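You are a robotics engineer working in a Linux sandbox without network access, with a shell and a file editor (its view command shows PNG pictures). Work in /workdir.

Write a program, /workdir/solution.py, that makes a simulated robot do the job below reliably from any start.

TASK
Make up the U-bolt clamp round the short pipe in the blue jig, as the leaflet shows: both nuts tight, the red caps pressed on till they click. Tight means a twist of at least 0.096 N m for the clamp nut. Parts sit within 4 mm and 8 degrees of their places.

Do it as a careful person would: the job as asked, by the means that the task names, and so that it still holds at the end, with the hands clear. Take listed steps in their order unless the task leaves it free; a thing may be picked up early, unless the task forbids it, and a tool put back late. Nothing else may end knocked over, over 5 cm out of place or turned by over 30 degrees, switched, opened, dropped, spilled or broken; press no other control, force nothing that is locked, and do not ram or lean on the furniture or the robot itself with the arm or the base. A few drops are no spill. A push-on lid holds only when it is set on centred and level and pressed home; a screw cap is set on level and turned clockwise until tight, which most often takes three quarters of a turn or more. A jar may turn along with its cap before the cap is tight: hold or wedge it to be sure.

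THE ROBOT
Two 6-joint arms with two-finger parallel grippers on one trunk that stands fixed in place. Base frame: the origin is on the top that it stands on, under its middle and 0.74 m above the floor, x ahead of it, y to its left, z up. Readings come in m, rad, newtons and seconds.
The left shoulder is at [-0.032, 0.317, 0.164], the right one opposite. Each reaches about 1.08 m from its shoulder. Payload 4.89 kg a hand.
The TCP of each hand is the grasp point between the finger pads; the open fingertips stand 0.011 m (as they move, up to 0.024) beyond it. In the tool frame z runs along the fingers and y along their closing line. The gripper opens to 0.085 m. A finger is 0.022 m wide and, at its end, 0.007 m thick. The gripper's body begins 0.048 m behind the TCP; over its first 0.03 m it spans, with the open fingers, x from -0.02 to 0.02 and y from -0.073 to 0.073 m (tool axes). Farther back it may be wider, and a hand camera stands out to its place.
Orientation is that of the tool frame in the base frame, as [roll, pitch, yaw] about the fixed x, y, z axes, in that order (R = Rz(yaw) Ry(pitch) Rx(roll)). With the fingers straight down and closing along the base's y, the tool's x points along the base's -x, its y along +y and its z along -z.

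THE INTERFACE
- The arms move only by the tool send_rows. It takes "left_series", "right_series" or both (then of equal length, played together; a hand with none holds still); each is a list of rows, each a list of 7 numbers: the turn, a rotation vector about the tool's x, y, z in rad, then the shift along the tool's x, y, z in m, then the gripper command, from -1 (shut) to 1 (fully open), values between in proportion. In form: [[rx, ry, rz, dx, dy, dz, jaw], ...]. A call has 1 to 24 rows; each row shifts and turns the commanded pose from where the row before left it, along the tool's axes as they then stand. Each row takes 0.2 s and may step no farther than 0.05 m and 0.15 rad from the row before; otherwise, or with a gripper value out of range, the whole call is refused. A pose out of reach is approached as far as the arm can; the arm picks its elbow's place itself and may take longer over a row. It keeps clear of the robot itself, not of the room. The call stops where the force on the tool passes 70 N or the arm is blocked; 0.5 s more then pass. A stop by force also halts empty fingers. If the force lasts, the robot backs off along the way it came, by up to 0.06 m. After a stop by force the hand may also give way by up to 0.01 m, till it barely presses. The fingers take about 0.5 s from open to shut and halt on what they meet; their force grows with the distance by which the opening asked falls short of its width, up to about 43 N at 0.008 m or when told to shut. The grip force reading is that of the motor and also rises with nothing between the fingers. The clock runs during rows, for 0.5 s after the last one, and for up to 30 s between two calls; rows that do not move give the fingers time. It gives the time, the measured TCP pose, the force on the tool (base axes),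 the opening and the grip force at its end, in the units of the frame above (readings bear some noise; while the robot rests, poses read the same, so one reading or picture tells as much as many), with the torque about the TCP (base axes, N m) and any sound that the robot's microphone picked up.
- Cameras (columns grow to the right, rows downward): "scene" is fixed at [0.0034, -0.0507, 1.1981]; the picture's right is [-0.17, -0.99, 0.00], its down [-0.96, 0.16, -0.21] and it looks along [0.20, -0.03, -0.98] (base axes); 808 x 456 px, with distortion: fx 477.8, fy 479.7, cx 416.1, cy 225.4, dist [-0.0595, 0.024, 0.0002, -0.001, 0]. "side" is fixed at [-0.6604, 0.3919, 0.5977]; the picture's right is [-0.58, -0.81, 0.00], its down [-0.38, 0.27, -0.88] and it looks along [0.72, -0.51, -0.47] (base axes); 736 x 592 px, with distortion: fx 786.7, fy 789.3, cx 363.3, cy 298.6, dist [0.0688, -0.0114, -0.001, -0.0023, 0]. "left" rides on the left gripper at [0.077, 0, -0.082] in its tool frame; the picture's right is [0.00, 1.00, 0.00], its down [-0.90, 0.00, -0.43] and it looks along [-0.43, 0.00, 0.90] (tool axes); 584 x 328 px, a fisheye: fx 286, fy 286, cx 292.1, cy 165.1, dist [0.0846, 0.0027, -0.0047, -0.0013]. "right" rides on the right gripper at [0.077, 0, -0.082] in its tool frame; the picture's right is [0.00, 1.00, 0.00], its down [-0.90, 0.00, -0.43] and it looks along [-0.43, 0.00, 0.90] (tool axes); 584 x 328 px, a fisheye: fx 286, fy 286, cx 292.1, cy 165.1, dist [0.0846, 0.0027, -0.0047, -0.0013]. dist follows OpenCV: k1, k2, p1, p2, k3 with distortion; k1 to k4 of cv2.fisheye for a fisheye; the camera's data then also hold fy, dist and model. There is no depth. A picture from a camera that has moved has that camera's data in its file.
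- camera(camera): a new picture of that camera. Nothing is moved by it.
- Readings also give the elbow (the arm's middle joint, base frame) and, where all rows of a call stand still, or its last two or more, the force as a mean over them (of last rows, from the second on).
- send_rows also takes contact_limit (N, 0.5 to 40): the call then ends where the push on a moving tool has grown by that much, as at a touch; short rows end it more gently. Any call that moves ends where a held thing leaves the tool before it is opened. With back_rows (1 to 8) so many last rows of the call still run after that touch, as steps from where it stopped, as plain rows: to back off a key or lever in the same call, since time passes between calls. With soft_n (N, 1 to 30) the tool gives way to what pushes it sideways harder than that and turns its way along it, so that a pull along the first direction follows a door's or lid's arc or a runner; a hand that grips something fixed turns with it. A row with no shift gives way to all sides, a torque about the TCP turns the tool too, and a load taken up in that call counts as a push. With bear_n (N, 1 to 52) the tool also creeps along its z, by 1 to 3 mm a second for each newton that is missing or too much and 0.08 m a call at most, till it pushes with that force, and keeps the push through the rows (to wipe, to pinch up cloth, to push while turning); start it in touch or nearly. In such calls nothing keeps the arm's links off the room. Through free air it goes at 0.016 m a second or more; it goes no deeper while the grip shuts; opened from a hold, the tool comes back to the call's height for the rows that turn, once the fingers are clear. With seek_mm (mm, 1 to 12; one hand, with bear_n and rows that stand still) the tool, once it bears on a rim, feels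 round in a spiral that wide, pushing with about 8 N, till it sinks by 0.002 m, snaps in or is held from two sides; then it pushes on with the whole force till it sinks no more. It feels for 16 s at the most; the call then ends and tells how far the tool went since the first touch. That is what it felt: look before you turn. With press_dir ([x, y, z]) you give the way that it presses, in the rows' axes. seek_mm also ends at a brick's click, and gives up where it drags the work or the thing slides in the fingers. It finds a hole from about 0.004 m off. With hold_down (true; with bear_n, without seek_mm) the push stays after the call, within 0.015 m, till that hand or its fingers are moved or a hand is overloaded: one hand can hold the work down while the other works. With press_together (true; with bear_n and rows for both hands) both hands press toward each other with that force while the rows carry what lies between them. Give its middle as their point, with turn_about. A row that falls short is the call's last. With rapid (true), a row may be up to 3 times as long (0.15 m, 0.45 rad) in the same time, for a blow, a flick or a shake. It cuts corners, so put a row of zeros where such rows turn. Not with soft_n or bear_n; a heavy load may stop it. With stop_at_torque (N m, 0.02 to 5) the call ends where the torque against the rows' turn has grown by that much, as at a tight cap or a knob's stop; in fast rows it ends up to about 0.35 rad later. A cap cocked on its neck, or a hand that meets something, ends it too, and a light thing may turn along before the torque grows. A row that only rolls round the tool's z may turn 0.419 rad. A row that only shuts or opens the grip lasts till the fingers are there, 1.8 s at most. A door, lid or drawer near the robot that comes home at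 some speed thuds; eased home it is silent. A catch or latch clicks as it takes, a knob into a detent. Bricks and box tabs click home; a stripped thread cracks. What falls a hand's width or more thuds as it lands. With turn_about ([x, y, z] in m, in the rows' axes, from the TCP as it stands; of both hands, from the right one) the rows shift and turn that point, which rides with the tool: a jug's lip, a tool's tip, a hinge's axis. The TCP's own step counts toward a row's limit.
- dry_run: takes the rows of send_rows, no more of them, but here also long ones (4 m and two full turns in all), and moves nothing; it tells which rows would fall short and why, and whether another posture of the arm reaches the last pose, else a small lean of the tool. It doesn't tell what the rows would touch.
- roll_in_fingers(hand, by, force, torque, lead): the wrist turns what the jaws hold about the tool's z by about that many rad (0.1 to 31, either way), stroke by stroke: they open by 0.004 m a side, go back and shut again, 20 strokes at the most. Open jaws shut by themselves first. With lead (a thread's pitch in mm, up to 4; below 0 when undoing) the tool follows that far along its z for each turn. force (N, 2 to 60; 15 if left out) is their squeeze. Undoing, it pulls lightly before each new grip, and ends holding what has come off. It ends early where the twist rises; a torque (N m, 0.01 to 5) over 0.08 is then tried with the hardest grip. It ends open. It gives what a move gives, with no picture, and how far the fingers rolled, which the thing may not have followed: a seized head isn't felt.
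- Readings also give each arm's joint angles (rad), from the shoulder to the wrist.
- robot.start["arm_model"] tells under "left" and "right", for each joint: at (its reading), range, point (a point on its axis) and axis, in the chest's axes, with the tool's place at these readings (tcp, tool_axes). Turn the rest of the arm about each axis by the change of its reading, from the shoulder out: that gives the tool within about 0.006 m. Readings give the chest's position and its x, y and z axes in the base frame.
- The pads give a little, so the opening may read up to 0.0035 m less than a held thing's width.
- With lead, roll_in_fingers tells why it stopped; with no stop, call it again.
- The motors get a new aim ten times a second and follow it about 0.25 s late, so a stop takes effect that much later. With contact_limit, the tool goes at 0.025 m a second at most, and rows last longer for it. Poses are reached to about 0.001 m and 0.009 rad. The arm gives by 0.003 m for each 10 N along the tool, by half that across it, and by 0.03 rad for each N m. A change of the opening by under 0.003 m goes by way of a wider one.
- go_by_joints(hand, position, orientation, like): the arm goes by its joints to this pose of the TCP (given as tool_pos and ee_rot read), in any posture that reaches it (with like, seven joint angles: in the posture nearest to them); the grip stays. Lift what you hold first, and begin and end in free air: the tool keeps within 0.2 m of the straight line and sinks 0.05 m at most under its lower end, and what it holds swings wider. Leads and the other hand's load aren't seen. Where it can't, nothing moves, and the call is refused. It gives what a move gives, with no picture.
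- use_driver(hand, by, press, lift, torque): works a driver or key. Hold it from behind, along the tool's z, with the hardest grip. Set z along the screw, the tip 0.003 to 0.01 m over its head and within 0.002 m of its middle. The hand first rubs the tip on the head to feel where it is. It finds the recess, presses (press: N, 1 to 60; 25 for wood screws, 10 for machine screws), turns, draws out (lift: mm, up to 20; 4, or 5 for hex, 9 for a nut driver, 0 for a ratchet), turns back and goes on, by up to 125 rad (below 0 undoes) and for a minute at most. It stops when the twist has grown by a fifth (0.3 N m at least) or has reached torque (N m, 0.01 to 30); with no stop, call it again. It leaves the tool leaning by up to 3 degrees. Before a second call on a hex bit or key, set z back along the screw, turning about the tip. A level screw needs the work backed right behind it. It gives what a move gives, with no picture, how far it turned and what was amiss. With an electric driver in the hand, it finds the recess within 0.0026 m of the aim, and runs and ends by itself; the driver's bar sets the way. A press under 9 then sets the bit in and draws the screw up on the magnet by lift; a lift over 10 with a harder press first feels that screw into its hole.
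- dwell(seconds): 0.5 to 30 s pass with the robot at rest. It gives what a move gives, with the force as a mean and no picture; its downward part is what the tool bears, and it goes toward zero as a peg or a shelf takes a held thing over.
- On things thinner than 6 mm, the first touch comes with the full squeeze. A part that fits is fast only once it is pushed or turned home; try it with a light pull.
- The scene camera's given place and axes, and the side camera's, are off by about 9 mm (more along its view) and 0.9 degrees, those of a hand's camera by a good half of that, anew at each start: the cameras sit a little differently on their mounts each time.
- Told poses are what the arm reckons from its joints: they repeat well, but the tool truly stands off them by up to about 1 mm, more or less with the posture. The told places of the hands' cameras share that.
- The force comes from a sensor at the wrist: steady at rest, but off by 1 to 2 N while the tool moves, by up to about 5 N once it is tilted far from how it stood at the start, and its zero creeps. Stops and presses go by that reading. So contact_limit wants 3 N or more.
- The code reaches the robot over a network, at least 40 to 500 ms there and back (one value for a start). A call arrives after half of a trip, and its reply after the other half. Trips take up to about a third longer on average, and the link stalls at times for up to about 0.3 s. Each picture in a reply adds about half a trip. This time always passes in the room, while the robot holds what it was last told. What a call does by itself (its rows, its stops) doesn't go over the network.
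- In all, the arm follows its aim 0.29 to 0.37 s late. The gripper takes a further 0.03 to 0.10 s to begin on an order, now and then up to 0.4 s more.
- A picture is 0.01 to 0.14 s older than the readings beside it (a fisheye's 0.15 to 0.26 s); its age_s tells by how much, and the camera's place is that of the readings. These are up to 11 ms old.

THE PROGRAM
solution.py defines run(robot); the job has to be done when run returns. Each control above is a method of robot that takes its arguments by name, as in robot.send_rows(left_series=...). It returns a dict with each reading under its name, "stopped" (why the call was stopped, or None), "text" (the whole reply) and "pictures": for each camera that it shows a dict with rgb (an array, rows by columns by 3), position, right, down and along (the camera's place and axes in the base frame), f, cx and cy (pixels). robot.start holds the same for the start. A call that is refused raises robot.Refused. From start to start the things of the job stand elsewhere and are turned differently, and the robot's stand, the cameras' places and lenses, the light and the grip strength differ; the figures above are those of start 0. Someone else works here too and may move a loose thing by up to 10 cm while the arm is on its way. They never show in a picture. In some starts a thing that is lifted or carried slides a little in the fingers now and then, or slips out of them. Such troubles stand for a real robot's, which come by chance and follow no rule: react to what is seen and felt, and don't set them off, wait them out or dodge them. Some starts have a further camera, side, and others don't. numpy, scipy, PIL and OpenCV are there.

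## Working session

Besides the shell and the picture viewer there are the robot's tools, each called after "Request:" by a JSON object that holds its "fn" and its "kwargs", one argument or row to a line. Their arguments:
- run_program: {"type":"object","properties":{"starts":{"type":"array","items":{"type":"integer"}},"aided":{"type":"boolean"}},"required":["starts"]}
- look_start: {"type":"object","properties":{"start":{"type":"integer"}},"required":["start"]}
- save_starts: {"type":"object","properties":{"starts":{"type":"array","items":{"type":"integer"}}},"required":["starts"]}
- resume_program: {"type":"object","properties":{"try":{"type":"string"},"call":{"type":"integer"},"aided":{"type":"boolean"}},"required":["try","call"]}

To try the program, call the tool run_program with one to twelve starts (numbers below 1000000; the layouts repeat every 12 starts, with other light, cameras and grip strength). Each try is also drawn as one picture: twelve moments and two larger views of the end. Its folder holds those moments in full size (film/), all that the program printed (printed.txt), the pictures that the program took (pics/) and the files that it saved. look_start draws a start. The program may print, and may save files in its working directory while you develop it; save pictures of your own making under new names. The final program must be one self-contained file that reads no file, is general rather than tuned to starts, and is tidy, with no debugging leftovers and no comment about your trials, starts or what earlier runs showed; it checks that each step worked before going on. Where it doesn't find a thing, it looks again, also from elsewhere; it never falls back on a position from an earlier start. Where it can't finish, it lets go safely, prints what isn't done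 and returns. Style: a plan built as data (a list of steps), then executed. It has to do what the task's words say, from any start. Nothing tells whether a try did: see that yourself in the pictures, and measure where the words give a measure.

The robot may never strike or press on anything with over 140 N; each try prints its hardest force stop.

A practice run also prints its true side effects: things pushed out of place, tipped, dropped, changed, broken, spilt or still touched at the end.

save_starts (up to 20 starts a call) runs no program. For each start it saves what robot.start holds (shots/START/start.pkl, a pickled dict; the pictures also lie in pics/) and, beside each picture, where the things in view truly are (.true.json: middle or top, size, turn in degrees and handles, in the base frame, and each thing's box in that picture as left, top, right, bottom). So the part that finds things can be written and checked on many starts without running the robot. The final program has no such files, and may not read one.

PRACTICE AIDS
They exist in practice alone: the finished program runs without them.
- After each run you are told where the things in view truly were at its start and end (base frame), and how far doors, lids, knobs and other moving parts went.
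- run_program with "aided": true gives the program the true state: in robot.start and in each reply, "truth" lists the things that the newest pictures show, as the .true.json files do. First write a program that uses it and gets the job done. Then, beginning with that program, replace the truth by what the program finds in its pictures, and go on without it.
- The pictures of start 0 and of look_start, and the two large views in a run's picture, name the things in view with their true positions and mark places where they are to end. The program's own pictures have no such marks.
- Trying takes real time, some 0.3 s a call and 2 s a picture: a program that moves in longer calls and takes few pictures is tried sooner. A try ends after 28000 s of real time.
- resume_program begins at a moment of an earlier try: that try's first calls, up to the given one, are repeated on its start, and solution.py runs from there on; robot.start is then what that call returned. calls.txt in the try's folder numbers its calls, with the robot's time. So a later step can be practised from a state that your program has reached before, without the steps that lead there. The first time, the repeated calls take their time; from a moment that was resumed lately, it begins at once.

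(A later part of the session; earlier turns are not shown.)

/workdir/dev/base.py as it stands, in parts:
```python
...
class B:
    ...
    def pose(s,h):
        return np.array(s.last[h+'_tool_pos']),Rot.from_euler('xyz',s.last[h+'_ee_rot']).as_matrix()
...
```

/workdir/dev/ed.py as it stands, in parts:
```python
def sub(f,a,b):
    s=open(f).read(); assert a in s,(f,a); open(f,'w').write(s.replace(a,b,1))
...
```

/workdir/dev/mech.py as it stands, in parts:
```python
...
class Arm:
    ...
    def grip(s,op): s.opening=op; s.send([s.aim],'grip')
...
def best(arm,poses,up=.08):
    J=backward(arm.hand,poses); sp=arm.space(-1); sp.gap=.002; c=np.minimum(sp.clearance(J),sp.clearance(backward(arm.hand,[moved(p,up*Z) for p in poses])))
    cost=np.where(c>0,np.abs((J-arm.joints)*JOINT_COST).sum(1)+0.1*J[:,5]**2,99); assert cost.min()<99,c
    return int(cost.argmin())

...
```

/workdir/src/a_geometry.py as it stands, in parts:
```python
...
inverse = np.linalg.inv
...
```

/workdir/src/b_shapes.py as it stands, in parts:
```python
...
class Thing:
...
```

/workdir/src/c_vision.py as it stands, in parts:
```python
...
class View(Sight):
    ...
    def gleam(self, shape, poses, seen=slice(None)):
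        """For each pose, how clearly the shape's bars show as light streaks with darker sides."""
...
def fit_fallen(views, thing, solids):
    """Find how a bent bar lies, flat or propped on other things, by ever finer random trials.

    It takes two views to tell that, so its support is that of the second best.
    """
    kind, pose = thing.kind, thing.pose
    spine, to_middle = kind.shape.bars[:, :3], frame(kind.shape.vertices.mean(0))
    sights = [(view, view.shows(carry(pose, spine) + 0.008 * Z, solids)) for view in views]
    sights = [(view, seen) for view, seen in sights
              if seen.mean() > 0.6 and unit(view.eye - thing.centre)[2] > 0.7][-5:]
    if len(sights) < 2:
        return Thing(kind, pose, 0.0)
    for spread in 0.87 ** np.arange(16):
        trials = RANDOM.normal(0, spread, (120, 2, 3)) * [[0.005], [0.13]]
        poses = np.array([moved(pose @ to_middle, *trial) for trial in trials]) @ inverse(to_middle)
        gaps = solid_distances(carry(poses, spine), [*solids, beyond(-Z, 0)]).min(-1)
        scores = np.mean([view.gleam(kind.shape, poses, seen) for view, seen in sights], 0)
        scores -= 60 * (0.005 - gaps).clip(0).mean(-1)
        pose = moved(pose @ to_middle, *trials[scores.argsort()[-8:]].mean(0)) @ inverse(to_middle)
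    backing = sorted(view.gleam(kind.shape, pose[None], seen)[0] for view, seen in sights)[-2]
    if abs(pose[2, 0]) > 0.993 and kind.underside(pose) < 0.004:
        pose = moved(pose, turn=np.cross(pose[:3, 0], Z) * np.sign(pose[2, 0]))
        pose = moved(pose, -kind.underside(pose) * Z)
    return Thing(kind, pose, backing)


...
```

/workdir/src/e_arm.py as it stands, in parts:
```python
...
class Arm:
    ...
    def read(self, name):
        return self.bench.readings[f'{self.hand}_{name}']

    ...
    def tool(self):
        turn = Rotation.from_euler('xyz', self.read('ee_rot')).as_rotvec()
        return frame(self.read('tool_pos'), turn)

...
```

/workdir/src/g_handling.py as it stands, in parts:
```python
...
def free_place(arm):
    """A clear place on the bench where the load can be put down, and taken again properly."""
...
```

```bash
cd /workdir && cat src/g_handling.py
```

```text
# ---------------------------------------------------------------- handling

HEADROOM, HOVER_HEIGHT, STAND_OFF = 0.026, 0.15, 0.045
UBOLT_SEAT = frame(0.007 * Z)


@dataclass
class Grasp:
    """A way to take a thing; local is the tool's pose in the frame of the thing, spun about z."""
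    thing: Thing
    hold: Hold
    spin: float
    local: np.ndarray
    final: bool
    arm: Arm = None
    roomy: bool = True

    @property
    def tool(self):
        return self.thing.pose @ turned(Z, self.spin) @ self.local

    @property
    def width(self):
        return self.hold.span * MM

    @property
    def opening(self):
        return self.width + (0.017 if self.roomy else 0.008)

    @property
    def hover(self):
        return at_height(self.tool, max(HOVER_HEIGHT, self.tool[2, 3] + STAND_OFF + 0.03))

    def possible(self):
        arm, near = self.arm, moved(self.tool, STAND_OFF * Z)
        if not arm.can_descend(self.tool, self.opening, [self.thing], self.roomy):
            return False
        sight = Sight(arm, near, arm.screens(near, self.opening, backward(arm.hand, near)[0]))
        return sight.displays(self.thing, arm.bench.hiding(self.thing), 0.7)


def grasps(thing):
    """Ways to take a thing, each with its cost: tilted, off centre or shallow ones cost more."""
    kind = thing.kind
    for hold, spin, tilt, aside in itertools.product(
            kind.holds, turns(kind.folds), np.arange(-4, 5) * PI / 16, np.arange(-2, 3) * 0.004):
        local, makeshift = hold.tool(tilt, aside), hold is not kind.holds[0]
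        final = not makeshift and (kind is UBOLT or not (tilt or aside))
        tools = np.array([thing.pose @ turned(Z, spin)] + [kind.at_rest] * (not final)) @ local
        if tools[0, 2, 2] < -0.65 and abs(tools[0, 2, 1]) < 0.6:
            half = hold.span * MM / 2
            tips = carry(tools, corners((-0.011, 0.011), (-half, half), [fingertip(2 * half)]))
            short = max(0, *(tips[..., 2].min(1) - 0.5 * MM) / tools[:, 2, 2])
            if short < (hold.depth + 0.5) * MM:
                cost = (70 * (not final) + 40 * makeshift + 20 * tilt ** 2 + 40 * tools[0, 2, 2]
                        + 800 * abs(aside) + 4000 * short)
                yield cost, Grasp(thing, hold, spin, local @ frame(-short * Z), final)


def choose_grasp(bench, step):
    """The cheapest possible grasp of a part for this step, unlike any that has failed."""
    options = []
    for thing in bench.known(step.kind):
        for (cost, grasp), arm in itertools.product(grasps(thing), bench.arms):
            tool = grasp.tool
            cost += arm.effort(tool)[0] + 25 * max(length(tool[:3, 3] - arm_root(arm.hand)) - 0.5, 0)
            for shift, turn in (difference(tool, failed) for failed in bench.failed):
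                cost += 60 * np.exp(-length(shift) / 0.012 - length(turn * (5, 5, 0.5)))
            if np.isfinite(cost):
                options += [(cost + 12 * (not roomy), replace(grasp, arm=arm, roomy=roomy))
                            for roomy in (True, False)]
    for _, grasp in sorted(options, key=lambda option: option[0]):
        if (grasp.possible() and (not grasp.final or seats(grasp.arm, step, grasp.local))
                and grasp.arm.may_descend(grasp.hover, grasp.tool, grasp.opening)):
            return grasp
    for thing in bench.known(step.kind):
        bench.forget(thing)
    raise Setback(f'neither hand can get at the {step.kind.name}')


def seats(arm, step, hold):
    """The poses of the step's seat that the arm can reach with this hold, the nearest first."""
    poses = [arm.jig @ step.seat @ turned(Z, yaw) for yaw in turns(2)]
    work = [*arm.bench.known(JIG), *arm.bench.mounted.values()]
    poses = [pose for pose in poses if arm.can_descend(pose @ hold, step.kind.width + 0.012, work)]
    return sorted(poses, key=lambda pose: arm.effort(pose @ hold)[0])


def pick_up(grasp):
    """Come down on a thing, looking twice on the way, grip it and lift it."""
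    arm, thing, bench = grasp.arm, grasp.thing, grasp.arm.bench
    arm.opening = grasp.opening
    bench.failed.append(grasp.tool)
    arm.travel(grasp.hover)
    for _ in range(2):
        bench.review(arm.look())
        if thing not in bench.things:
            bench.failed.pop()
            raise Setback(f'the {thing.kind.name} is not where it was seen')
        if arm.feel(moved(grasp.tool, STAND_OFF * Z), 5):
            raise Setback(f'something is in the way to the {thing.kind.name}')
    arm.settle(moved(grasp.tool, (STAND_OFF - 0.005) * Z))
    bench.views = []
    if arm.feel(grasp.tool) and arm.tool[2, 3] > grasp.tool[2, 3] + 0.002:
        raise Setback(f'the fingers met something over the {thing.kind.name}')
    arm.jaws(grasp.width - SQUEEZE)
    if not -0.003 < arm.read('opening') - grasp.width < 0.002:
        bench.forget(thing)
        raise Setback(f'the fingers did not close squarely on the {thing.kind.name}')
    bench.failed.pop()
    bench.things.remove(thing)
    arm.grasp, arm.load = grasp, Thing(thing.kind, thing.pose @ turned(Z, grasp.spin))
    arm.grip = inverse(at_height(grasp.tool, arm.tool[2, 3])) @ arm.load.pose
    arm.glide(moved(arm.aim, 0.02 * Z), 0.006)
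    arm.rise(carrying(arm, arm.load.pose)[2, 3])


def carrying(arm, pose, headroom=HEADROOM):
    """The tool's pose that holds the load over this pose, so much higher than the work."""
    lift = arm.bench.top + headroom - arm.load.kind.underside(pose)
    return moved(pose, lift * Z) @ inverse(arm.grip)


def lower(arm, pose):
    """Feel the load straight down to the pose; returns how far above it the load has stopped.

    Where it rubs on the way, the hand goes on from where that has pushed it to.
    """
    force, pace = (7, 0.003) if arm.load.kind.large else (3, 0.0015)
    left = (arm.tool @ arm.grip - pose)[2, 3]
    for _ in range(8):
        arm.feel(moved(arm.aim, -(left + 0.004) * Z), force, pace)
        before, left = left, (arm.tool @ arm.grip - pose)[2, 3]
        if left < 0.003 or before - left < 0.5 * MM or pose[2, 3] + left > arm.bench.top - 0.004:
            break
    return left


def measure_grip(arm, view, felt=False):
    """See how the load sits in the fingers now.

    A picture does not tell how far off the load is. Unless that has just been felt, a small
    shift is taken to be across the fingers, and a large one to be a slide along them.
    """
    kind, held = arm.load.kind, np.array(arm.grasp.hold.point) * MM
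    shifts = [0 * X, 1.5 * X, -1.5 * X, -3 * X] + [z * Z for z in range(4, 25 if kind.large else 9, 3)]
    starts = [view.tool @ frame(shift * MM) @ arm.grip for shift in shifts]
    if arm.load.fallen:
        starts += [view.tool @ moved(arm.grip @ frame(held), turn=swing * Y) @ frame(-held)
                   for swing in np.arange(-0.8, 0.81, 0.08)]
    slack = [0.003, 0.0003, 0, 0, 0.04 * kind.large, 0.03 * (kind is UBOLT)]
    pose, backing = best_fit(view, kind.shape, starts, slack, axes=view.tool[:3, :3])
    if backing > 0.33:
        grip = inverse(view.tool) @ pose
        shift, ray = carry(grip, held) - [carry(arm.grip, held), arm.mount[:3, 3]]
        across, along = (ray * shift[axis] / ray[axis] for axis in (2, 0))
        slid = not felt and (shift - across)[0] > 1.8 * MM
        arm.grip = moved(grip, -(along if slid else across))


def measure_studs(arm, view):
    """How the U-bolt's tips stand off their place, as a motion; it has some play in the jig."""
    upright = arm.jig @ UBOLT_SEAT
    screens = arm.load.kind.shape.solids_at(view.tool @ arm.grip)
    screens += [solid for thing in arm.bench.mounted.values() if thing.kind in (NUT, CAP)
                for solid in thing.solids]
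    pose, backing = best_fit(view, STUD_TIPS, around(upright, 0.0012),
                             [0.001, 0.002, 0, 0, 0, 0.02], screens, reaches=(3, 2, 1.5))
    return pose @ inverse(upright) if backing > 0.4 else np.eye(4)


def free_place(arm):
    """A clear place on the bench where the load can be put down, and taken again properly."""
    bench, kind, start = arm.bench, arm.load.kind, arm.load.centre
    rest, spots = Thing(kind, kind.at_rest), bench.grid(0.025)
    room = solid_distances(spots + 0.004 * Z, bench.solids()).min(1)
    needed = length(carry(rest.pose, kind.shape.vertices)[:, :2]).max() + 0.012
    spots = spots[(room > needed) & (spots[:, 0] > 0.1)]
    again = [grasp.tool for _, grasp in sorted(grasps(rest), key=lambda option: option[0])[:2]]
    opening = min(kind.width + 0.025, FULLY_OPEN)
    for spot in sorted(spots, key=lambda spot: length(spot - bench.middle) + length(spot - start)):
        places = np.array([frame(spot, yaw * Z) for yaw in turns(12)])
        tools = places @ rest.pose @ inverse(arm.grip)
        for row in arm.effort(tools).argsort():
            if (arm.can_descend(tools[row], opening, roomy=True)
                    and any(arm.can_descend(tool, opening, roomy=True) for tool in places[row] @ again)):
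                return places[row] @ rest.pose
    raise Setback(f'there is no free place for the {kind.name}')


def put_down(arm, pose):
    kind = arm.load.kind
    arm.travel(carrying(arm, pose))
    if arm.load.upright:
        measure_grip(arm, arm.look())
    arm.feel(moved(pose, 0.012 * Z) @ inverse(arm.grip))
    lower(arm, pose)
    arm.bench.things.append(Thing(kind, pose))
    arm.release(arm.grasp.width + 0.012)
    arm.rise(HOVER_HEIGHT)


def fetch(bench, step):
    """Get the step's part into a hand, upright; an awkward one goes by way of a free place."""
    kind = step.kind
    for _ in range(6):
        arm = next((arm for arm in bench.arms if arm.load), None)
        if arm and arm.grasp.final:
            return arm
        if arm:
            put_down(arm, free_place(arm))
        elif bench.search(LOOSE, lambda: bench.known(kind), bench.last_seen.get(kind)):
            pick_up(choose_grasp(bench, step))
        else:
            bench.tumbled.add(kind)
            raise Setback(f'no {kind.name} is to be seen')
    raise Setback(f'the {kind.name} could not be taken upright')
```

```bash
cd /workdir && cat dev/feas.py dev/off.py dev/case.py dev/resume.py dev/harness.py dev/ed.py build.py
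```

```text
exec(open('/workdir/dev/off.py').read())
class R:
    class Refused(Exception): pass
    def __init__(s,i): s.start=pickle.load(open(f'/workdir/shots/{i}/start.pkl','rb'))
    def camera(s,camera): return s.start
Arm.may_descend=lambda *a:True
def layout(i):
    seen={(t['name'],tuple(np.round(t['centre'],2))):t for t in lay.things(i)}
    for d in glob.glob('/workdir/runs/01[34]_*')+glob.glob('/workdir/runs/00[345]_*'):
        if startno(d)%12==i:
            for f in glob.glob(d+'/v*.pkl'):
                for t in pickle.load(open(f,'rb')).get('truth') or []:
                    if 'centre' in t: seen[t['name'],tuple(np.round(t['centre'],2))]=t
    b=Bench(R(i)); J=truejig(f'start{i}'); b.things=[Thing(JIG,J)]
    for t in seen.values():
        for k in LOOSE:
            if t['name']==NAMES.get(k.name,k.name) and not any(length(o.pose[:2,3]-t['centre'][:2])<.01 for o in b.known(k)): b.things.append(Thing(k,truepose(t)))
        if t['name']=='leaflet' and b.missing(LEAFLET): b.things.append(Thing(LEAFLET,truepose(t)@frame(-.0965*X)))
    for a in b.arms: a.jig=J; b.readings[a.hand+'_joint angles']=np.insert(PARKED[a.hand],2,0)
    return b
if __name__=='__main__':
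  for i in map(int,sys.argv[1:]):
    b=layout(i); out=[]; t0=time.time()
    for st in PLAN:
        if st.action is mount and b.known(st.kind):
            try: g=choose_grasp(b,st)
            except Setback as e: out.append('!!'+str(e)); continue
            b.things.remove(g.thing); a=g.arm; s=f'{st.kind.name}:{a.hand[0]}{len(seats(a,st,st.kind.holds[0].tool()))}'+('' if g.roomy else ' tight')
            if not g.final or g.tool[2,2]>-.99:
                a.load=g.thing; a.grip=inverse(g.local); s+=f' tilt{np.arccos(-g.tool[2,2]):.1f} {(a.grip[:3,3]*1000).round(0)} ->{free_place(a)[:2,3]}'; a.load=None
            b.mounted[st]=Thing(st.kind,a.jig@st.seat); out.append(s)
    print(i,f'{time.time()-t0:.0f}s',[len(b.jig_lookouts(a)) for a in b.arms],[k.name for k in LOOSE if b.missing(k)],' | '.join(out),flush=True)
# offline helpers on saved views
import glob,pickle,sys,time,os
sys.path.insert(0,'/workdir/dev'); import lay
for f in sorted(glob.glob('/workdir/src/*.py')): exec(compile(open(f).read(),f,'exec'))
np.set_printoptions(precision=3,suppress=True,linewidth=220)
NAMES={'U-bolt':'u-bolt','pipe':'short pipe','washer':'clamp washer','nut':'clamp nut','cap':'red thread cap','holder':'black holder'}
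KINDS={k.name:k for k in LOOSE+(JIG,LEAFLET)}
class FakeArm(Arm):
    def __init__(s,hand): s.hand=hand; s.load=None
    @property
    def other(s): return FakeArm('left' if s.hand=='right' else 'right')
def load(f,arms=None):
    p=pickle.load(open(f,'rb')); arms={} if arms is None else arms
    if p['hand'] not in arms:
        a=arms[p['hand']]=FakeArm(p['hand']); a.lens=p; a.mount=p['mount']; a.told_mount=inverse(p['tool'])@Arm.camera_pose(p)
    a=arms[p['hand']]; v=View(a,p['tool'],a.screens(p['tool'],p['opening'],p['joints']),p['rgb']); v.p=p; v.f=f; v.name=f.split('/')[-2].replace('start','')+'/'+f.split('/')[-1][1:4]; return v
def startno(d): return int(d.split('start')[1].split('/')[0].split('_')[0])
def truejig(d):
    l=startno(d)%12; return frame((.14,-.03,0) if l==0 else (.19,-.03,0) if l in(3,5,10) else (.19,-.08,0))
def truepose(t):
    return frame([*t['centre'][:2],max(0,t['foot_top_z'][0]) if t['name']!='short pipe' else t['centre'][2]-.021],Z*(np.radians(t['yaw'])+(0 if t['name']=='saddle' else PI/2)))
def truths(v): return [Thing(k,truepose(t)) for k in LOOSE for t in v.p['truth'] or [] if t['name']==NAMES.get(k.name,k.name)]
def zoom(view,centre,items=(),half=32,k=6,screens=(),text=''):
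    c=np.round(view.project(np.array(centre))).astype(int); o=c-half
    im=cv2.warpAffine(view.p['rgb'][...,::-1],np.array([[k,0,-k*o[0]+(k-1)/2],[0,k,-k*o[1]+(k-1)/2]]),(2*half*k,)*2,flags=cv2.INTER_CUBIC)
    for shape,pose in items:
        pts,_=view.outline(shape,pose,screens)
        for u in view.project(carry(pose,pts)): cv2.circle(im,tuple(np.round((u-o+.5)*k-.5).astype(int).tolist()),1,(0,255,0),-1)
    cv2.putText(im,view.name+' '+text,(3,12),0,0.42,(0,255,255),1)
    return im
def sheet(ims,cols,name='/tmp/m.png'):
    ims=list(ims)
    while len(ims)%cols: ims.append(ims[0]*0)
    cv2.imwrite(name,np.vstack([np.hstack(ims[i:i+cols]) for i in range(0,len(ims),cols)]))
def survey_views(pattern='01[34]_*'):
    M=pickle.load(open('/workdir/dev/mounts.pkl','rb'))
    for d in sorted(glob.glob('/workdir/runs/'+pattern)):
        arms={}
        for f in sorted(glob.glob(d+'/v*.pkl')):
            v=load(f,arms)
            if (d,v.arm.hand) in M and v.tool[2,3]<.3:
                v.arm.mount=M[d,v.arm.hand]; v.T=truths(v); v.fixed=[Thing(JIG,truejig(d))]+[Thing(LEAFLET,p) for n,p in v.p['things'] if n=='leaflet']; yield v
def others(v,t): return [s for o in v.T+v.fixed if o is not t for s in o.solids]
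# practice: let the U-bolt fall on its way, recover it, stand it in the jig; again and again
def run(robot):
    b=Bench(robot); rng=np.random.default_rng(int(os.getcwd().split('/')[-1].replace('_start','')))
    if not go_on(b,'find the jig','find the parts'): return
    step=PLAN[2]; home=b.known(UBOLT)[0].pose; J=b.known(JIG)[0].pose
    for k in range(3):
        a=fetch(b,step); share=rng.uniform(0,1.03); here=a.aim@a.grip
        spot=home[:3,3]*(1-share)+J[:3,3]*share
        goal=carrying(a,moved(here,spot-here[:3,3],Z*rng.uniform(-.5,.5)))
        a.travel(moved(goal,-.02*unit((J-home)[:3,3])))
        a.load,t=None,a.load; a.opening=FULLY_OPEN; a.send([moved(a.aim,.015*i*unit((J-home)[:3,3])) for i in range(1,4)]); b.lose(t,a.tool[:3,3]); log('DROP',k,share,spot,f'#{Dev.n}')
        if not carry_out(b,step): print('FAILED',k); return
        b.things.append(b.mounted.pop(step)); b.tumbled.clear()
# development only: rebuild the bench from a saved view, and go on from a step
def rebuilt(robot,d,call):
    f=[f for f in sorted(glob.glob(f'/workdir/runs/{d}/v*.pkl')) if int(f.split('/')[-1][1:4])<=call][-1]; p=pickle.load(open(f,'rb')); cal=pickle.load(open(f'/workdir/runs/{d}/cal.pkl','rb'))
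    b=Bench(robot); K={k.name:k for k in LOOSE+(JIG,LEAFLET)}
    for a in b.arms: a.mount,a.jig=cal[a.hand]; a.opening=a.read('opening')
    b.things=[Thing(K[n],P) for n,P in p['things']]
    for s,(n,P) in zip([s for s in PLAN if s.action is mount],p['mounted']): b.mounted[s]=Thing(K[n],P)
    return b
def go_on(b,name,last=None):
    names=[s.name for s in PLAN]
    for s in PLAN[names.index(name):names.index(last)+1 if last else None]:
        if not carry_out(b,s): print('FAILED',s.name); return False
    return True
exec(open('/workdir/dev/case.py').read())
# development only: logs calls, saves views, compares with the layout's true places
import pickle,time,sys,os,glob
sys.path.insert(0,'/workdir/dev'); import lay
np.set_printoptions(precision=4,suppress=True,linewidth=200)
NAMES={'U-bolt':'u-bolt','pipe':'short pipe','washer':'clamp washer','nut':'clamp nut','cap':'red thread cap','holder':'black holder'}
class Dev: n=0; log=None; truth=None; t0=time.time()
def log(*a):
    if Dev.log is None: Dev.log=open('log.txt','w')
    print(*a,file=Dev.log,flush=True)
def stack():
    f=sys._getframe(2); names=[]
    while f and f.f_code.co_name!='run': names.append(f.f_code.co_name); f=f.f_back
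    return '<'.join([n for n in names if n not in('send','call')][:3])
_call,_look,_pic,_match=Arm.call,Arm.look,Arm.picture,Bench.match
def call(s,control,**kw):
    Dev.n+=1; r=_call(s,control,**kw)
    if control=='dry_run':
        if 'fall short' in r['text']: log(f'#{Dev.n} DRY',stack(),r['text'][-150:])
        return r
    extra={k:v for k,v in r.items() if not k.startswith(('left_','right_','chest','stopped','head')) and 'joints allow' not in k and k not in('t','text','pictures','truth','arm_model')}
    log(f'#{Dev.n}',stack(),s.hand[0],r['t'],f'cpu{time.process_time():.0f}',(s.tool[:3,3]*1000).round(1),'F',s.read('contact_force'),'op',s.read('opening'),s.read('grasp_force'),'TOUCH' if 'as much as was asked' in (r['stopped'] or '') else r['stopped'] or '',extra or '')
    return r
def picture(s):
    Dev.n+=1; r=s.bench.robot.camera(camera=s.hand); Dev.truth=r.get('truth'); Dev.pic=r['pictures'][s.hand]; return Dev.pic
def look(s):
    v=_look(s); v.n=Dev.n; b=s.bench; tag=stack().split('<')[0]
    pickle.dump(dict(Dev.pic,tool=v.tool,hand=s.hand,opening=s.read('opening'),joints=s.joints,truth=Dev.truth,mount=s.mount,grip=s.grip,load=s.load and s.load.kind.name,jig=s.jig,
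        things=[(t.kind.name,t.pose) for t in b.things],mounted=[(t.kind.name,t.pose) for t in b.mounted.values()]),open(f'v{Dev.n:03d}_{tag}.pkl','wb'))
    pickle.dump({a.hand:(a.mount,a.jig) for a in b.arms},open('cal.pkl','wb'))
    log(f'#{Dev.n} look',stack())
    return v
def near(kind,c):
    T=[t for t in Dev.truth or [] if t['name']==NAMES.get(kind.name,kind.name)]
    return min(T,key=lambda t:length(t['centre']-c)) if T else None
def match(s,view,thing,screens):
    f=_match(s,view,thing,screens); t=near(f.kind,f.centre); keep=thing in s.things
    if keep or f.support>.4: log(f"    {'keep' if keep else 'scan'} v{view.n} {f.kind.name} {(f.centre[:2]*1000).round(1)} {f.support:.2f}",(f"err {length((t['centre']-f.centre)[:2])*1000:.1f}" if f.kind is not UBOLT else f"err {((t['centre']-carry(f.pose,.0445*Z))*1000).round()} tilt {np.degrees(np.arccos(f.pose[2,2])):.0f}/{t['tilt']}") if t else '')
    return f
_best=best_fit
def best_fit(view,shape,guesses,*a,**k):
    pose,sup=_best(view,shape,guesses,*a,**k); fr=sys._getframe(1); who=fr.f_code.co_name
    if who in('measure_grip','measure_studs','inspect'):
        A=view.tool[:3,:3].T if who=='measure_grip' else np.eye(3); sh,tu=difference(guesses[0],pose); kind=next((k for k in LOOSE if k.shape is shape),UBOLT)
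        V=kind.shape.vertices; c=carry(pose,(V.min(0)+V.max(0))/2); t=near(kind,c)
        log(f'    FIT {who} v{view.n} {kind.name} {sup:.2f} d',(A@sh*1000).round(1),np.degrees(A@tu).round(1),*(['true-fit',(A@(t['centre']-c)*1000).round(1),'tilt',t['tilt']] if t else []))
        if who=='inspect' and Dev.truth: log('    TRUE',' '.join(f"{t['name'].split()[-1]}{np.round((t['centre']-view.arm.jig[:3,3])*1000).astype(int).tolist()}t{t['tilt']}" for t in Dev.truth if 'centre' in t and length((t['centre']-view.arm.jig[:3,3])[:2])<.06))
    return pose,sup
def setback(s,*a): Exception.__init__(s,*a); log('SETBACK',*a)
Setback.__init__=setback
_carry=carry_out
def carry_out(b,step):
    log('STEP',step.name,f'#{Dev.n}'); return _carry(b,step)
_pick=pick_up
def pick_up(g):
    log('GRASP',g.thing.kind.name,g.arm.hand,g.thing.kind.holds.index(g.hold) if g.hold is g.thing.kind.holds[0] else g.hold.point,'plain' if g.final else 'relay','roomy' if g.roomy else 'tight',(g.tool[:3,3]*1000).round(0),g.tool[:3,2].round(2)); return _pick(g)
Arm.call,Arm.look,Arm.picture,Bench.match=call,look,picture,match
_settle=Arm.settle
def settle(s,goal):
    log('    AIM',(goal[:3,3]*1000).round(1)); return _settle(s,goal)
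Arm.settle=settle
_mg=measure_grip
def measure_grip(arm,view,*a):
    _mg(arm,view,*a); k=arm.load.kind; V=k.shape.vertices; m=(V.min(0)+V.max(0))/2; c=carry(view.tool@arm.grip,m); t=near(k,c); A=view.tool[:3,:3].T
    log(f'    GRIP {k.name} est',((carry(arm.grip,m)-carry(inverse(arm.grasp.local),m))*1000).round(1),*(['true-est',(A@(t['centre']-c)*1000).round(1),'tilt',t['tilt'],'yaw',round((t['yaw']-np.degrees(np.arctan2(view.tool[1,1],view.tool[0,1]))+45)%90-45)] if t else []),'toolx',view.tool[:2,0].round(1))
_lower=lower
def lower(arm,pose):
    k=arm.load.kind; r=_lower(arm,pose); log(f'    LOWER {k.name} left {r*1000:.1f}'); return r
def sub(f,a,b):
    s=open(f).read(); assert a in s,(f,a); open(f,'w').write(s.replace(a,b,1))
def between(f,a,b,new):
    s=open(f).read(); i=s.index(a); j=s.index(b,i); open(f,'w').write(s[:i]+new+s[j:])
G,S,V,M,A,B,H,T=('/workdir/src/'+n+'.py' for n in 'a_geometry b_shapes c_vision d_motion e_arm f_bench g_handling h_task'.split())
import glob,sys
src=''.join(open(f).read() for f in sorted(glob.glob('/workdir/src/*.py')))
for f in sys.argv[1:]: src+='\n\n'+open(f'/workdir/dev/{f}.py').read()
open('/workdir/solution.py','w').write(src); import runpy; runpy.run_path('/workdir/solution.py')['run']
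print(src.count('\n'),'lines')
```

```bash
cd /workdir && export OMP_NUM_THREADS=1 && python - <<'E'
exec(open('dev/ed.py').read())
sub('dev/feas.py',"""a.load=g.thing; a.grip=inverse(g.local); s+=f' tilt{np.arccos(-g.tool[2,2]):.1f} {(a.grip[:3,3]*1000).round(0)} ->{free_place(a)[:2,3]}'; a.load=None""",
"""a.load=g.thing; a.grip=inverse(g.local); s+=f' tilt{np.arccos(-g.tool[2,2]):.1f} {(a.grip[:3,3]*1000).round(0)} {g.thing.pose[:2,3]}->{"" if g.final else free_place(a)[:2,3]}'; a.load=None""")
E
(python dev/feas.py 0 1 2 3 4 5 > /tmp/f1 2>&1 &  python dev/feas.py 6 7 8 9 10 11 > /tmp/f2 2>&1; wait); cat /tmp/f1 /tmp/f2
```

```text
0 2s [5, 5] ['pipe rest'] U-bolt:l2 tilt0.2 [-15.  -0.  79.] [0.207 0.146]-> | pipe:l2 | saddle:r2 tilt0.2 [-2. -0. 32.] [0.001 0.165]->[0.112 0.108] | washer:r2 | washer:r2 | nut:l2 | nut:l2 tilt0.2 [-3. -0. 27.] [ 0.131 -0.323]->[ 0.137 -0.267] | cap:l2 | cap:l2
1 9s [5, 5] [] U-bolt:r2 | pipe:l2 | saddle:r2 | washer:r2 | washer:l2 | nut:l2 | nut:r2 tight | cap:l2 tight tilt0.0 [ 4. -0. 27.] [ 0.148 -0.006]->[0.137 0.008] | cap:l2 tight tilt0.2 [-6. -0. 28.] [ 0.107 -0.029]->[ 0.112 -0.117]
2 1s [5, 5] [] U-bolt:r2 | pipe:r2 tilt0.4 [19. -0. 44.] [0.084 0.049]->[ 0.312 -0.042] | saddle:r2 | washer:r2 | washer:l2 | nut:r2 | nut:r2 | cap:r2 | cap:r2
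3 1s [5, 5] [] U-bolt:l2 tilt0.2 [-15.  -0.  79.] [0.229 0.18 ]-> | pipe:r2 | saddle:l2 | washer:r2 | washer:r2 | nut:r2 | nut:l2 | cap:r2 | cap:r2
4 1s [5, 5] [] U-bolt:r2 | pipe:r2 | saddle:r2 | washer:l2 | washer:l2 | nut:l2 | nut:l2 | cap:r2 | cap:l2
5 3s [5, 5] [] U-bolt:l2 | pipe:r2 tight tilt0.4 [23. -0. 44.] [0.027 0.094]->[0.112 0.108] | saddle:l2 | washer:r2 | washer:l2 | nut:r2 | nut:l2 tight tilt0.2 [ 1. -0. 26.] [ 0.067 -0.058]->[ 0.112 -0.092] | cap:r2 | cap:l2
6 2s [5, 5] [] U-bolt:l2 tilt0.2 [-15.  -0.  79.] [0.285 0.073]-> | pipe:r2 | saddle:r2 | washer:r2 | washer:r2 | nut:l2 | nut:l2 tight tilt0.2 [-3. -0. 27.] [-0.019 -0.347]->[ 0.112 -0.192] | cap:r2 | cap:l2 tight
7 1s [5, 5] [] U-bolt:l2 tilt0.2 [-15.  -0.  79.] [0.287 0.115]-> | pipe:l2 | saddle:r2 | washer:r2 | washer:r2 | nut:r2 | nut:r2 | cap:r2 | cap:l2 tight
8 2s [5, 5] [] U-bolt:r2 | pipe:l2 | saddle:r2 | washer:r2 | washer:r2 | nut:l2 | nut:l2 tight | cap:r2 | cap:l2
9 1s [5, 5] [] U-bolt:r2 | pipe:l2 | saddle:r2 | washer:l2 | washer:l2 | nut:l2 | nut:l2 | cap:r2 | cap:r2
10 4s [5, 5] [] U-bolt:l2 | pipe:l2 | saddle:r2 tilt0.4 [-5. -0. 32.] [0.054 0.109]->[0.112 0.083] | washer:r2 | washer:l2 | nut:r2 | nut:r2 | cap:r2 | cap:l2 tight tilt0.0 [-8. -0. 27.] [ 0.11  -0.026]->[ 0.112 -0.092]
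11 1s [5, 5] [] U-bolt:r2 | pipe:r2 tilt0.2 [33. -0. 28.] [0.04  0.274]->[0.112 0.208] | saddle:l2 | washer:l2 | washer:l2 | nut:r2 | nut:r2 | cap:r2 | cap:l2
```

```bash
cd /workdir && python build.py harness resume && python dev/lint.py | tail -20
```

```text
1874 lines
undefined ['refusal', 'setback']
unused ['_']
undefined global top self
long [380, 536, 544, 981, 1068, 1160, 1195, 1220, 1225, 1386, 1466, 1506, 1551]
```

Request:
{"fn": "run_program", "kwargs": {
  "starts": [36],
  "aided": true
}}

```text
start 36: the program crashed; ended at 386 s after 164 calls; force stops 0; side effects: none; picture: runs/029_start36/film.png
truly, at the start (base frame, m): u-bolt middle [0.207, 0.146, 0.051], turned -82.0 degrees; short pipe middle [0.296, 0.295, 0.021], turned 52.0 degrees; saddle middle [0.001, 0.165, 0.008], turned 68.0 degrees; clamp washer middle [0.164, -0.155, 0.027], turned -75.0 degrees; clamp washer middle [0.178, -0.209, 0.027], turned -75.0 degrees; clamp nut middle [0.131, -0.323, 0.005], turned 49.0 degrees; red thread cap middle [0.065, -0.266, 0.008], turned 102.0 degrees; clamp nut middle [0.238, 0.049, 0.005], turned -153.0 degrees; red thread cap middle [-0.004, -0.282, 0.008], turned 28.0 degrees; leaflet middle [0.413, -0.057, 0.133], turned -76.0 degrees; rack post middle [0.211, -0.614, 0.128], turned -90.0 degrees; rack post middle [0.211, -0.686, 0.128], turned -90.0 degrees; post holder middle [0.215, -0.65, 0.015], turned -90.0 degrees; black holder middle [0.208, 0.146, 0.026], turned -82.0 degrees
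truly, at the end (base frame, m): u-bolt middle [0.14, -0.03, 0.052], turned -90.0 degrees; short pipe middle [0.296, 0.295, 0.021], turned 52.0 degrees; saddle middle [0.001, 0.165, 0.008], turned 68.0 degrees; clamp washer middle [0.164, -0.155, 0.027], turned -75.0 degrees; clamp washer middle [0.178, -0.209, 0.027], turned -75.0 degrees; clamp nut middle [0.131, -0.323, 0.005], turned 49.0 degrees; red thread cap middle [0.065, -0.266, 0.008], turned 102.0 degrees; clamp nut middle [0.238, 0.049, 0.005], turned -153.0 degrees; red thread cap middle [-0.004, -0.282, 0.008], turned 28.0 degrees; washer board middle [0.171, -0.182, 0.015], turned -75.0 degrees; black holder middle [0.208, 0.146, 0.026], turned -82.0 degrees; leaflet middle [0.413, -0.057, 0.133], turned -76.0 degrees; pipe rest middle [0.15, 0.29, 0.01], turned -90.0 degrees
stand the U-bolt in the jig: the U-bolt is not where it was seen
Traceback (most recent call last):
  File "<string>", line 7, in run
  File "solution.py", line 1533, in fetch
    pick_up(choose_grasp(bench, step))
    ~~~~~~~^^^^^^^^^^^^^^^^^^^^^^^^^^^
  File "solution.py", line 1846, in pick_up
    log('GRASP',g.thing.kind.name,g.arm.hand,g.thing.kind.holds.index(g.hold) if g.hold is g.thing.kind.holds[0] else g.hold.point,'plain' if g.final else 'relay','roomy' if g.roomy else 'tight',(g.tool[:3,3]*1000).round(0),g.tool[:3,2].round(2)); return _pick(g)
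                                                                                                                                                                                                                                                               ~~~~~^^^
  File "solution.py", line 1435, in pick_up
    arm.rise(carrying(arm, arm.load.pose)[2, 3])
    ~~~~~~~~^^^^^^^^^^^^^^^^^^^^^^^^^^^^^^^^^^^^
  File "solution.py", line 1050, in rise
    self.glide(moved(self.aim, max(height - self.aim[2, 3], 0) * Z))
    ~~~~~~~~~~^^^^^^^^^^^^^^^^^^^^^^^^^^^^^^^^^^^^^^^^^^^^^^^^^^^^^^
  File "solution.py", line 1030, in glide
    self.send(straight(self.aim, goal, step) + [goal])
    ~~~~~~~~~^^^^^^^^^^^^^^^^^^^^^^^^^^^^^^^^^^^^^^^^^
  File "solution.py", line 1016, in send
    self.check_load()
    ~~~~~~~~~~~~~~~^^
  File "solution.py", line 1027, in check_load
    raise Setback(f'the {thing.kind.name} slipped out of the fingers')
<run_path>.Setback: the U-bolt slipped out of the fingers
```

```bash
cd /workdir && grep -n "STEP\|GRASP\|SETBACK\|DROP\|U-bolt\|DRY" runs/029_start36/log.txt | cut -c1-200; tail -8 runs/029_start36/log.txt | cut -c1-220
```

```text
1:STEP find the jig #2
44:    scan v24 U-bolt [208.  146.7] 0.64 err [-1. -1. -1.] tilt 0/1
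74:STEP find the parts #45
84:    scan v49 U-bolt [207.2 144.6] 0.68 err [-0.  1. -1.] tilt 0/1
99:GRASP U-bolt left 0 plain roomy [208. 145.  88.] [-0.19 -0.03 -0.98]
104:    keep v61 U-bolt [207.4 145.7] 0.64 err [-0.  0. -1.] tilt 0/1
110:    keep v63 U-bolt [207.3 145.5] 0.60 err [-0.  0. -1.] tilt 0/1
123:DROP 0 0.3735573366897894 [0.1823 0.0791 0.0044] #74
124:STEP stand the U-bolt in the jig #74
136:    scan v80 U-bolt [147.2  85.8] 0.52 err [-0.  2. -0.] tilt 90/90
137:    scan v80 U-bolt [147.   85.8] 0.52 err [-0.  2. -0.] tilt 90/90
138:    scan v80 U-bolt [147.   85.6] 0.52 err [-0.  2. -0.] tilt 90/90
139:    scan v80 U-bolt [147.1  86.2] 0.53 err [-0.  2. -0.] tilt 90/90
140:    scan v80 U-bolt [148.5  86.3] 0.48 err [ -4.   3. -12.] tilt 68/90
141:    scan v80 U-bolt [147.9  79.1] 0.45 err [ -1.   8. -16.] tilt 82/90
142:    scan v80 U-bolt [147.8  78.8] 0.43 err [ -1.   8. -17.] tilt 82/90
148:    scan v82 U-bolt [147.6  85.7] 0.62 err [-1.  1. -0.] tilt 90/90
149:    scan v82 U-bolt [91.3 75.2] 0.43 err [18.  5. -0.] tilt 90/90
150:    scan v82 U-bolt [147.4  86. ] 0.62 err [-0.  1. -0.] tilt 90/90
151:    scan v82 U-bolt [90.7 75.5] 0.43 err [18.  5. -0.] tilt 90/90
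152:    scan v82 U-bolt [147.4  85.5] 0.62 err [-0.  2. -0.] tilt 90/90
153:    scan v82 U-bolt [147.7  83.4] 0.60 err [-1.  3. -6.] tilt 102/90
154:    scan v82 U-bolt [91.5 74.8] 0.40 err [18.  5. -0.] tilt 90/90
155:    scan v82 U-bolt [147.4  82.6] 0.50 err [-1.  3. -7.] tilt 80/90
156:    scan v82 U-bolt [147.7  85.1] 0.61 err [-1.  2. -0.] tilt 90/90
157:    scan v82 U-bolt [92.1 75.1] 0.42 err [17.  5. -0.] tilt 90/90
161:GRASP U-bolt right (0, 28, 70) relay roomy [ 99. 106.  25.] [ 0. -0. -1.]
166:    keep v91 U-bolt [147.3  85.7] 0.61 err [-0.  1. -0.] tilt 90/90
170:    keep v93 U-bolt [147.   85.9] 0.61 err [-0.  1. -0.] tilt 90/90
184:    LOWER U-bolt left 0.1
188:GRASP U-bolt right 0 plain roomy [ 238. -265.   20.] [-0.   -0.71 -0.71]
194:    keep v113 U-bolt [ 238.  -318.3] 0.00 err [1. 0. 0.] tilt 90/90
195:SETBACK the U-bolt is not where it was seen
204:    scan v118 U-bolt [ 239.1 -320.3] 0.63 err [ 0.  2. -0.] tilt 90/90
205:    scan v118 U-bolt [ 239.3 -320.4] 0.63 err [ 0.  2. -0.] tilt 90/90
206:    scan v118 U-bolt [ 239.4 -320.4] 0.63 err [ 0.  2. -0.] tilt 90/90
207:    scan v118 U-bolt [ 239.4 -320.2] 0.63 err [ 0.  2. -0.] tilt 90/90
208:    scan v118 U-bolt [ 237.2 -317.7] 0.60 err [ 1. -0. -7.] tilt 100/90
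209:    scan v118 U-bolt [ 235.2 -268.6] 0.42 err [  2. -13. -12.] tilt 113/90
210:    scan v118 U-bolt [ 235.9 -268.7] 0.42 err [  2. -12. -10.] tilt 108/90
211:    scan v118 U-bolt [ 237.  -259.9] 0.42 err [  1. -20.  -6.] tilt 97/90
212:    scan v118 U-bolt [ 237.1 -318.4] 0.58 err [ 2.  0. -5.] tilt 93/90
214:GRASP U-bolt right 0 plain roomy [ 238. -267.   20.] [ 0.02 -0.71 -0.71]
220:    keep v123 U-bolt [ 238.9 -320.4] 0.70 err [ 0.  2. -0.] tilt 90/90
224:    keep v125 U-bolt [ 239.  -320.5] 0.70 err [ 0.  2. -0.] tilt 90/90
237:    FIT measure_grip v137 U-bolt 0.54 d [-4.3  0.7  4.1] [ 0.  -5.4  0.8] true-fit [-0.6  0.3 -1.6] tilt 3
238:    GRIP U-bolt est [-1.5  0.3  1.7] true-est [ 0.1  0.3 -2.3] tilt 3 yaw 0 toolx [0.7 0. ]
246:    LOWER U-bolt left -1.5
251:    FIT inspect v148 U-bolt 0.66 d [-0.3  0.6  0.5] [0.  0.  0.5] true-fit [ 0.9 -0.5 -0.5] tilt 1
254:GRASP U-bolt right 0 plain roomy [139. -30.  88.] [ 0. -0. -1.]
262:    keep v153 U-bolt [139.  -29.8] 0.60 err [ 1. -0. -1.] tilt 0/1
269:    keep v155 U-bolt [138.8 -29.7] 0.59 err [ 1. -0. -1.] tilt 0/1
280:SETBACK the U-bolt slipped out of the fingers
#158 glide<settle<settle r 377.4 cpu153 [139.2 -30.  128.4] F [0.4, 0.6, 0.6] op 0.0849 0.1  
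#159 glide<settle<settle r 378.5 cpu153 [138.  -28.9 127.3] F [0.1, 0.1, 0.1] op 0.0849 0.1  
#160 glide<settle<settle r 379.6 cpu153 [139.2 -29.8 128.1] F [0.1, 0.7, 0.1] op 0.0849 0.0  
#161 feel<pick_up<pick_up r 382.7 cpu153 [139.1 -29.7  88.6] F [0.9, 0.3, 0.3] op 0.0849 0.1  
#162 jaws<pick_up<pick_up r 383.7 cpu153 [139.1 -29.7  88.8] F [0.6, 0.7, 1.0] op 0.0676 26.6  
#163 glide<pick_up<pick_up r 385.4 cpu153 [139.3 -30.1 109. ] F [0.5, -0.1, 1.7] op 0.0676 26.2  
#164 glide<rise<pick_up r 386.5 cpu153 [139.1 -30.4 121.2] F [0.3, 0.1, 0.3] op 0.0567 0.0 stopped in row 3 (right hand): the held thing left the tool; the commanded pose is now the measured one 
SETBACK the U-bolt slipped out of the fingers
```

View /workdir/runs/029_start36/film.png

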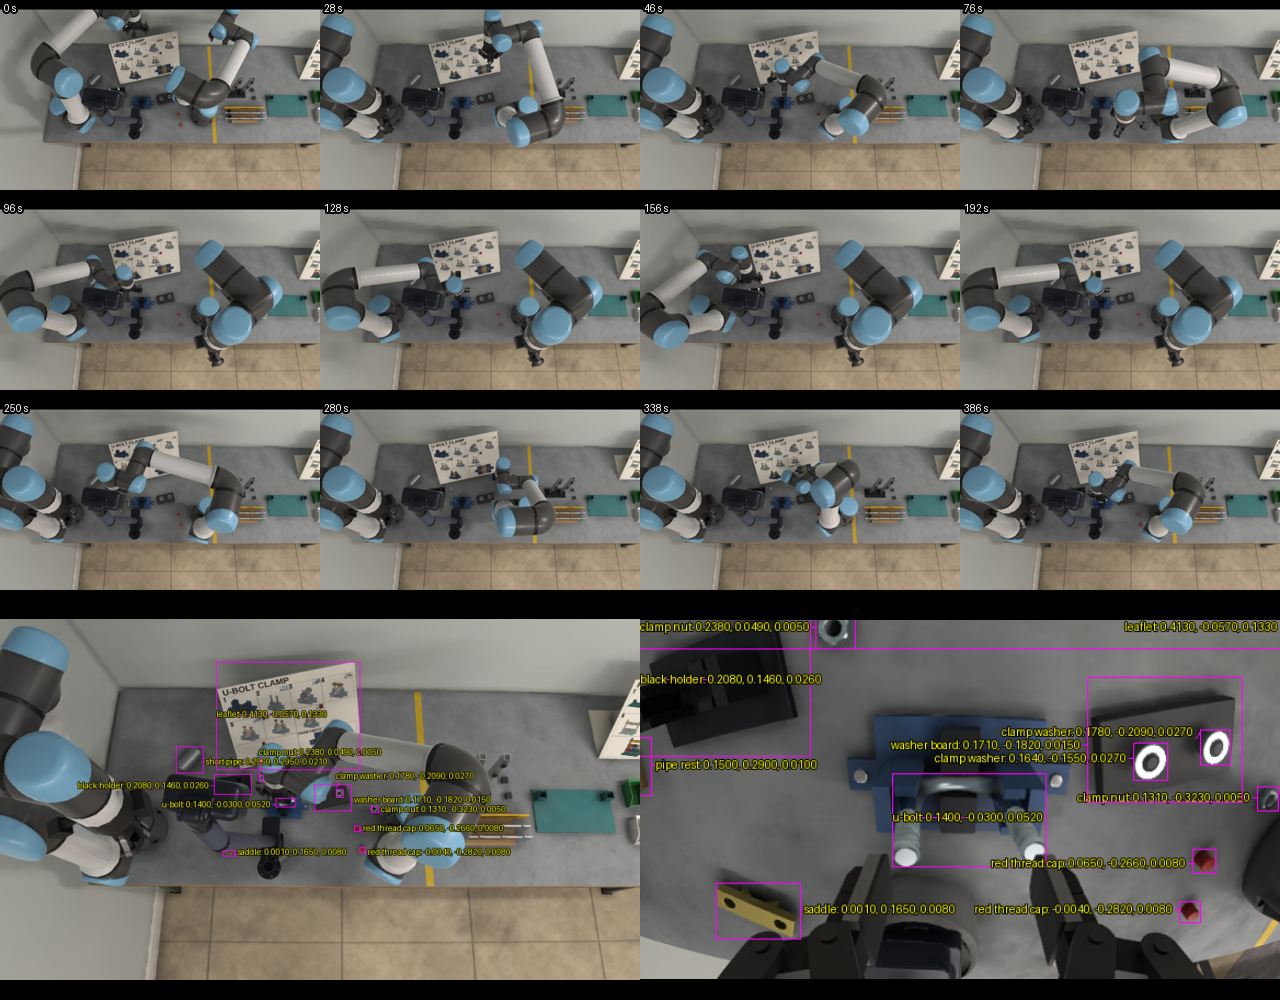

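```bash
cd /workdir && python - <<'E'
exec(open('dev/ed.py').read())
sub(V,"""    It takes two views to tell that, so its support is that of the second best.
""","""    One view is enough to keep track of it, but it takes two that agree to count as a find.
""")
sub(V,"""    if len(sights) < 2:
        return Thing(kind, pose, 0.0)
""","""    if len(sights) < 2:
        return Thing(kind, pose, min(views[-1].gleam(kind.shape, pose[None])[0], kind.support))
""")
E
python build.py harness
```

```text
1858 lines
```

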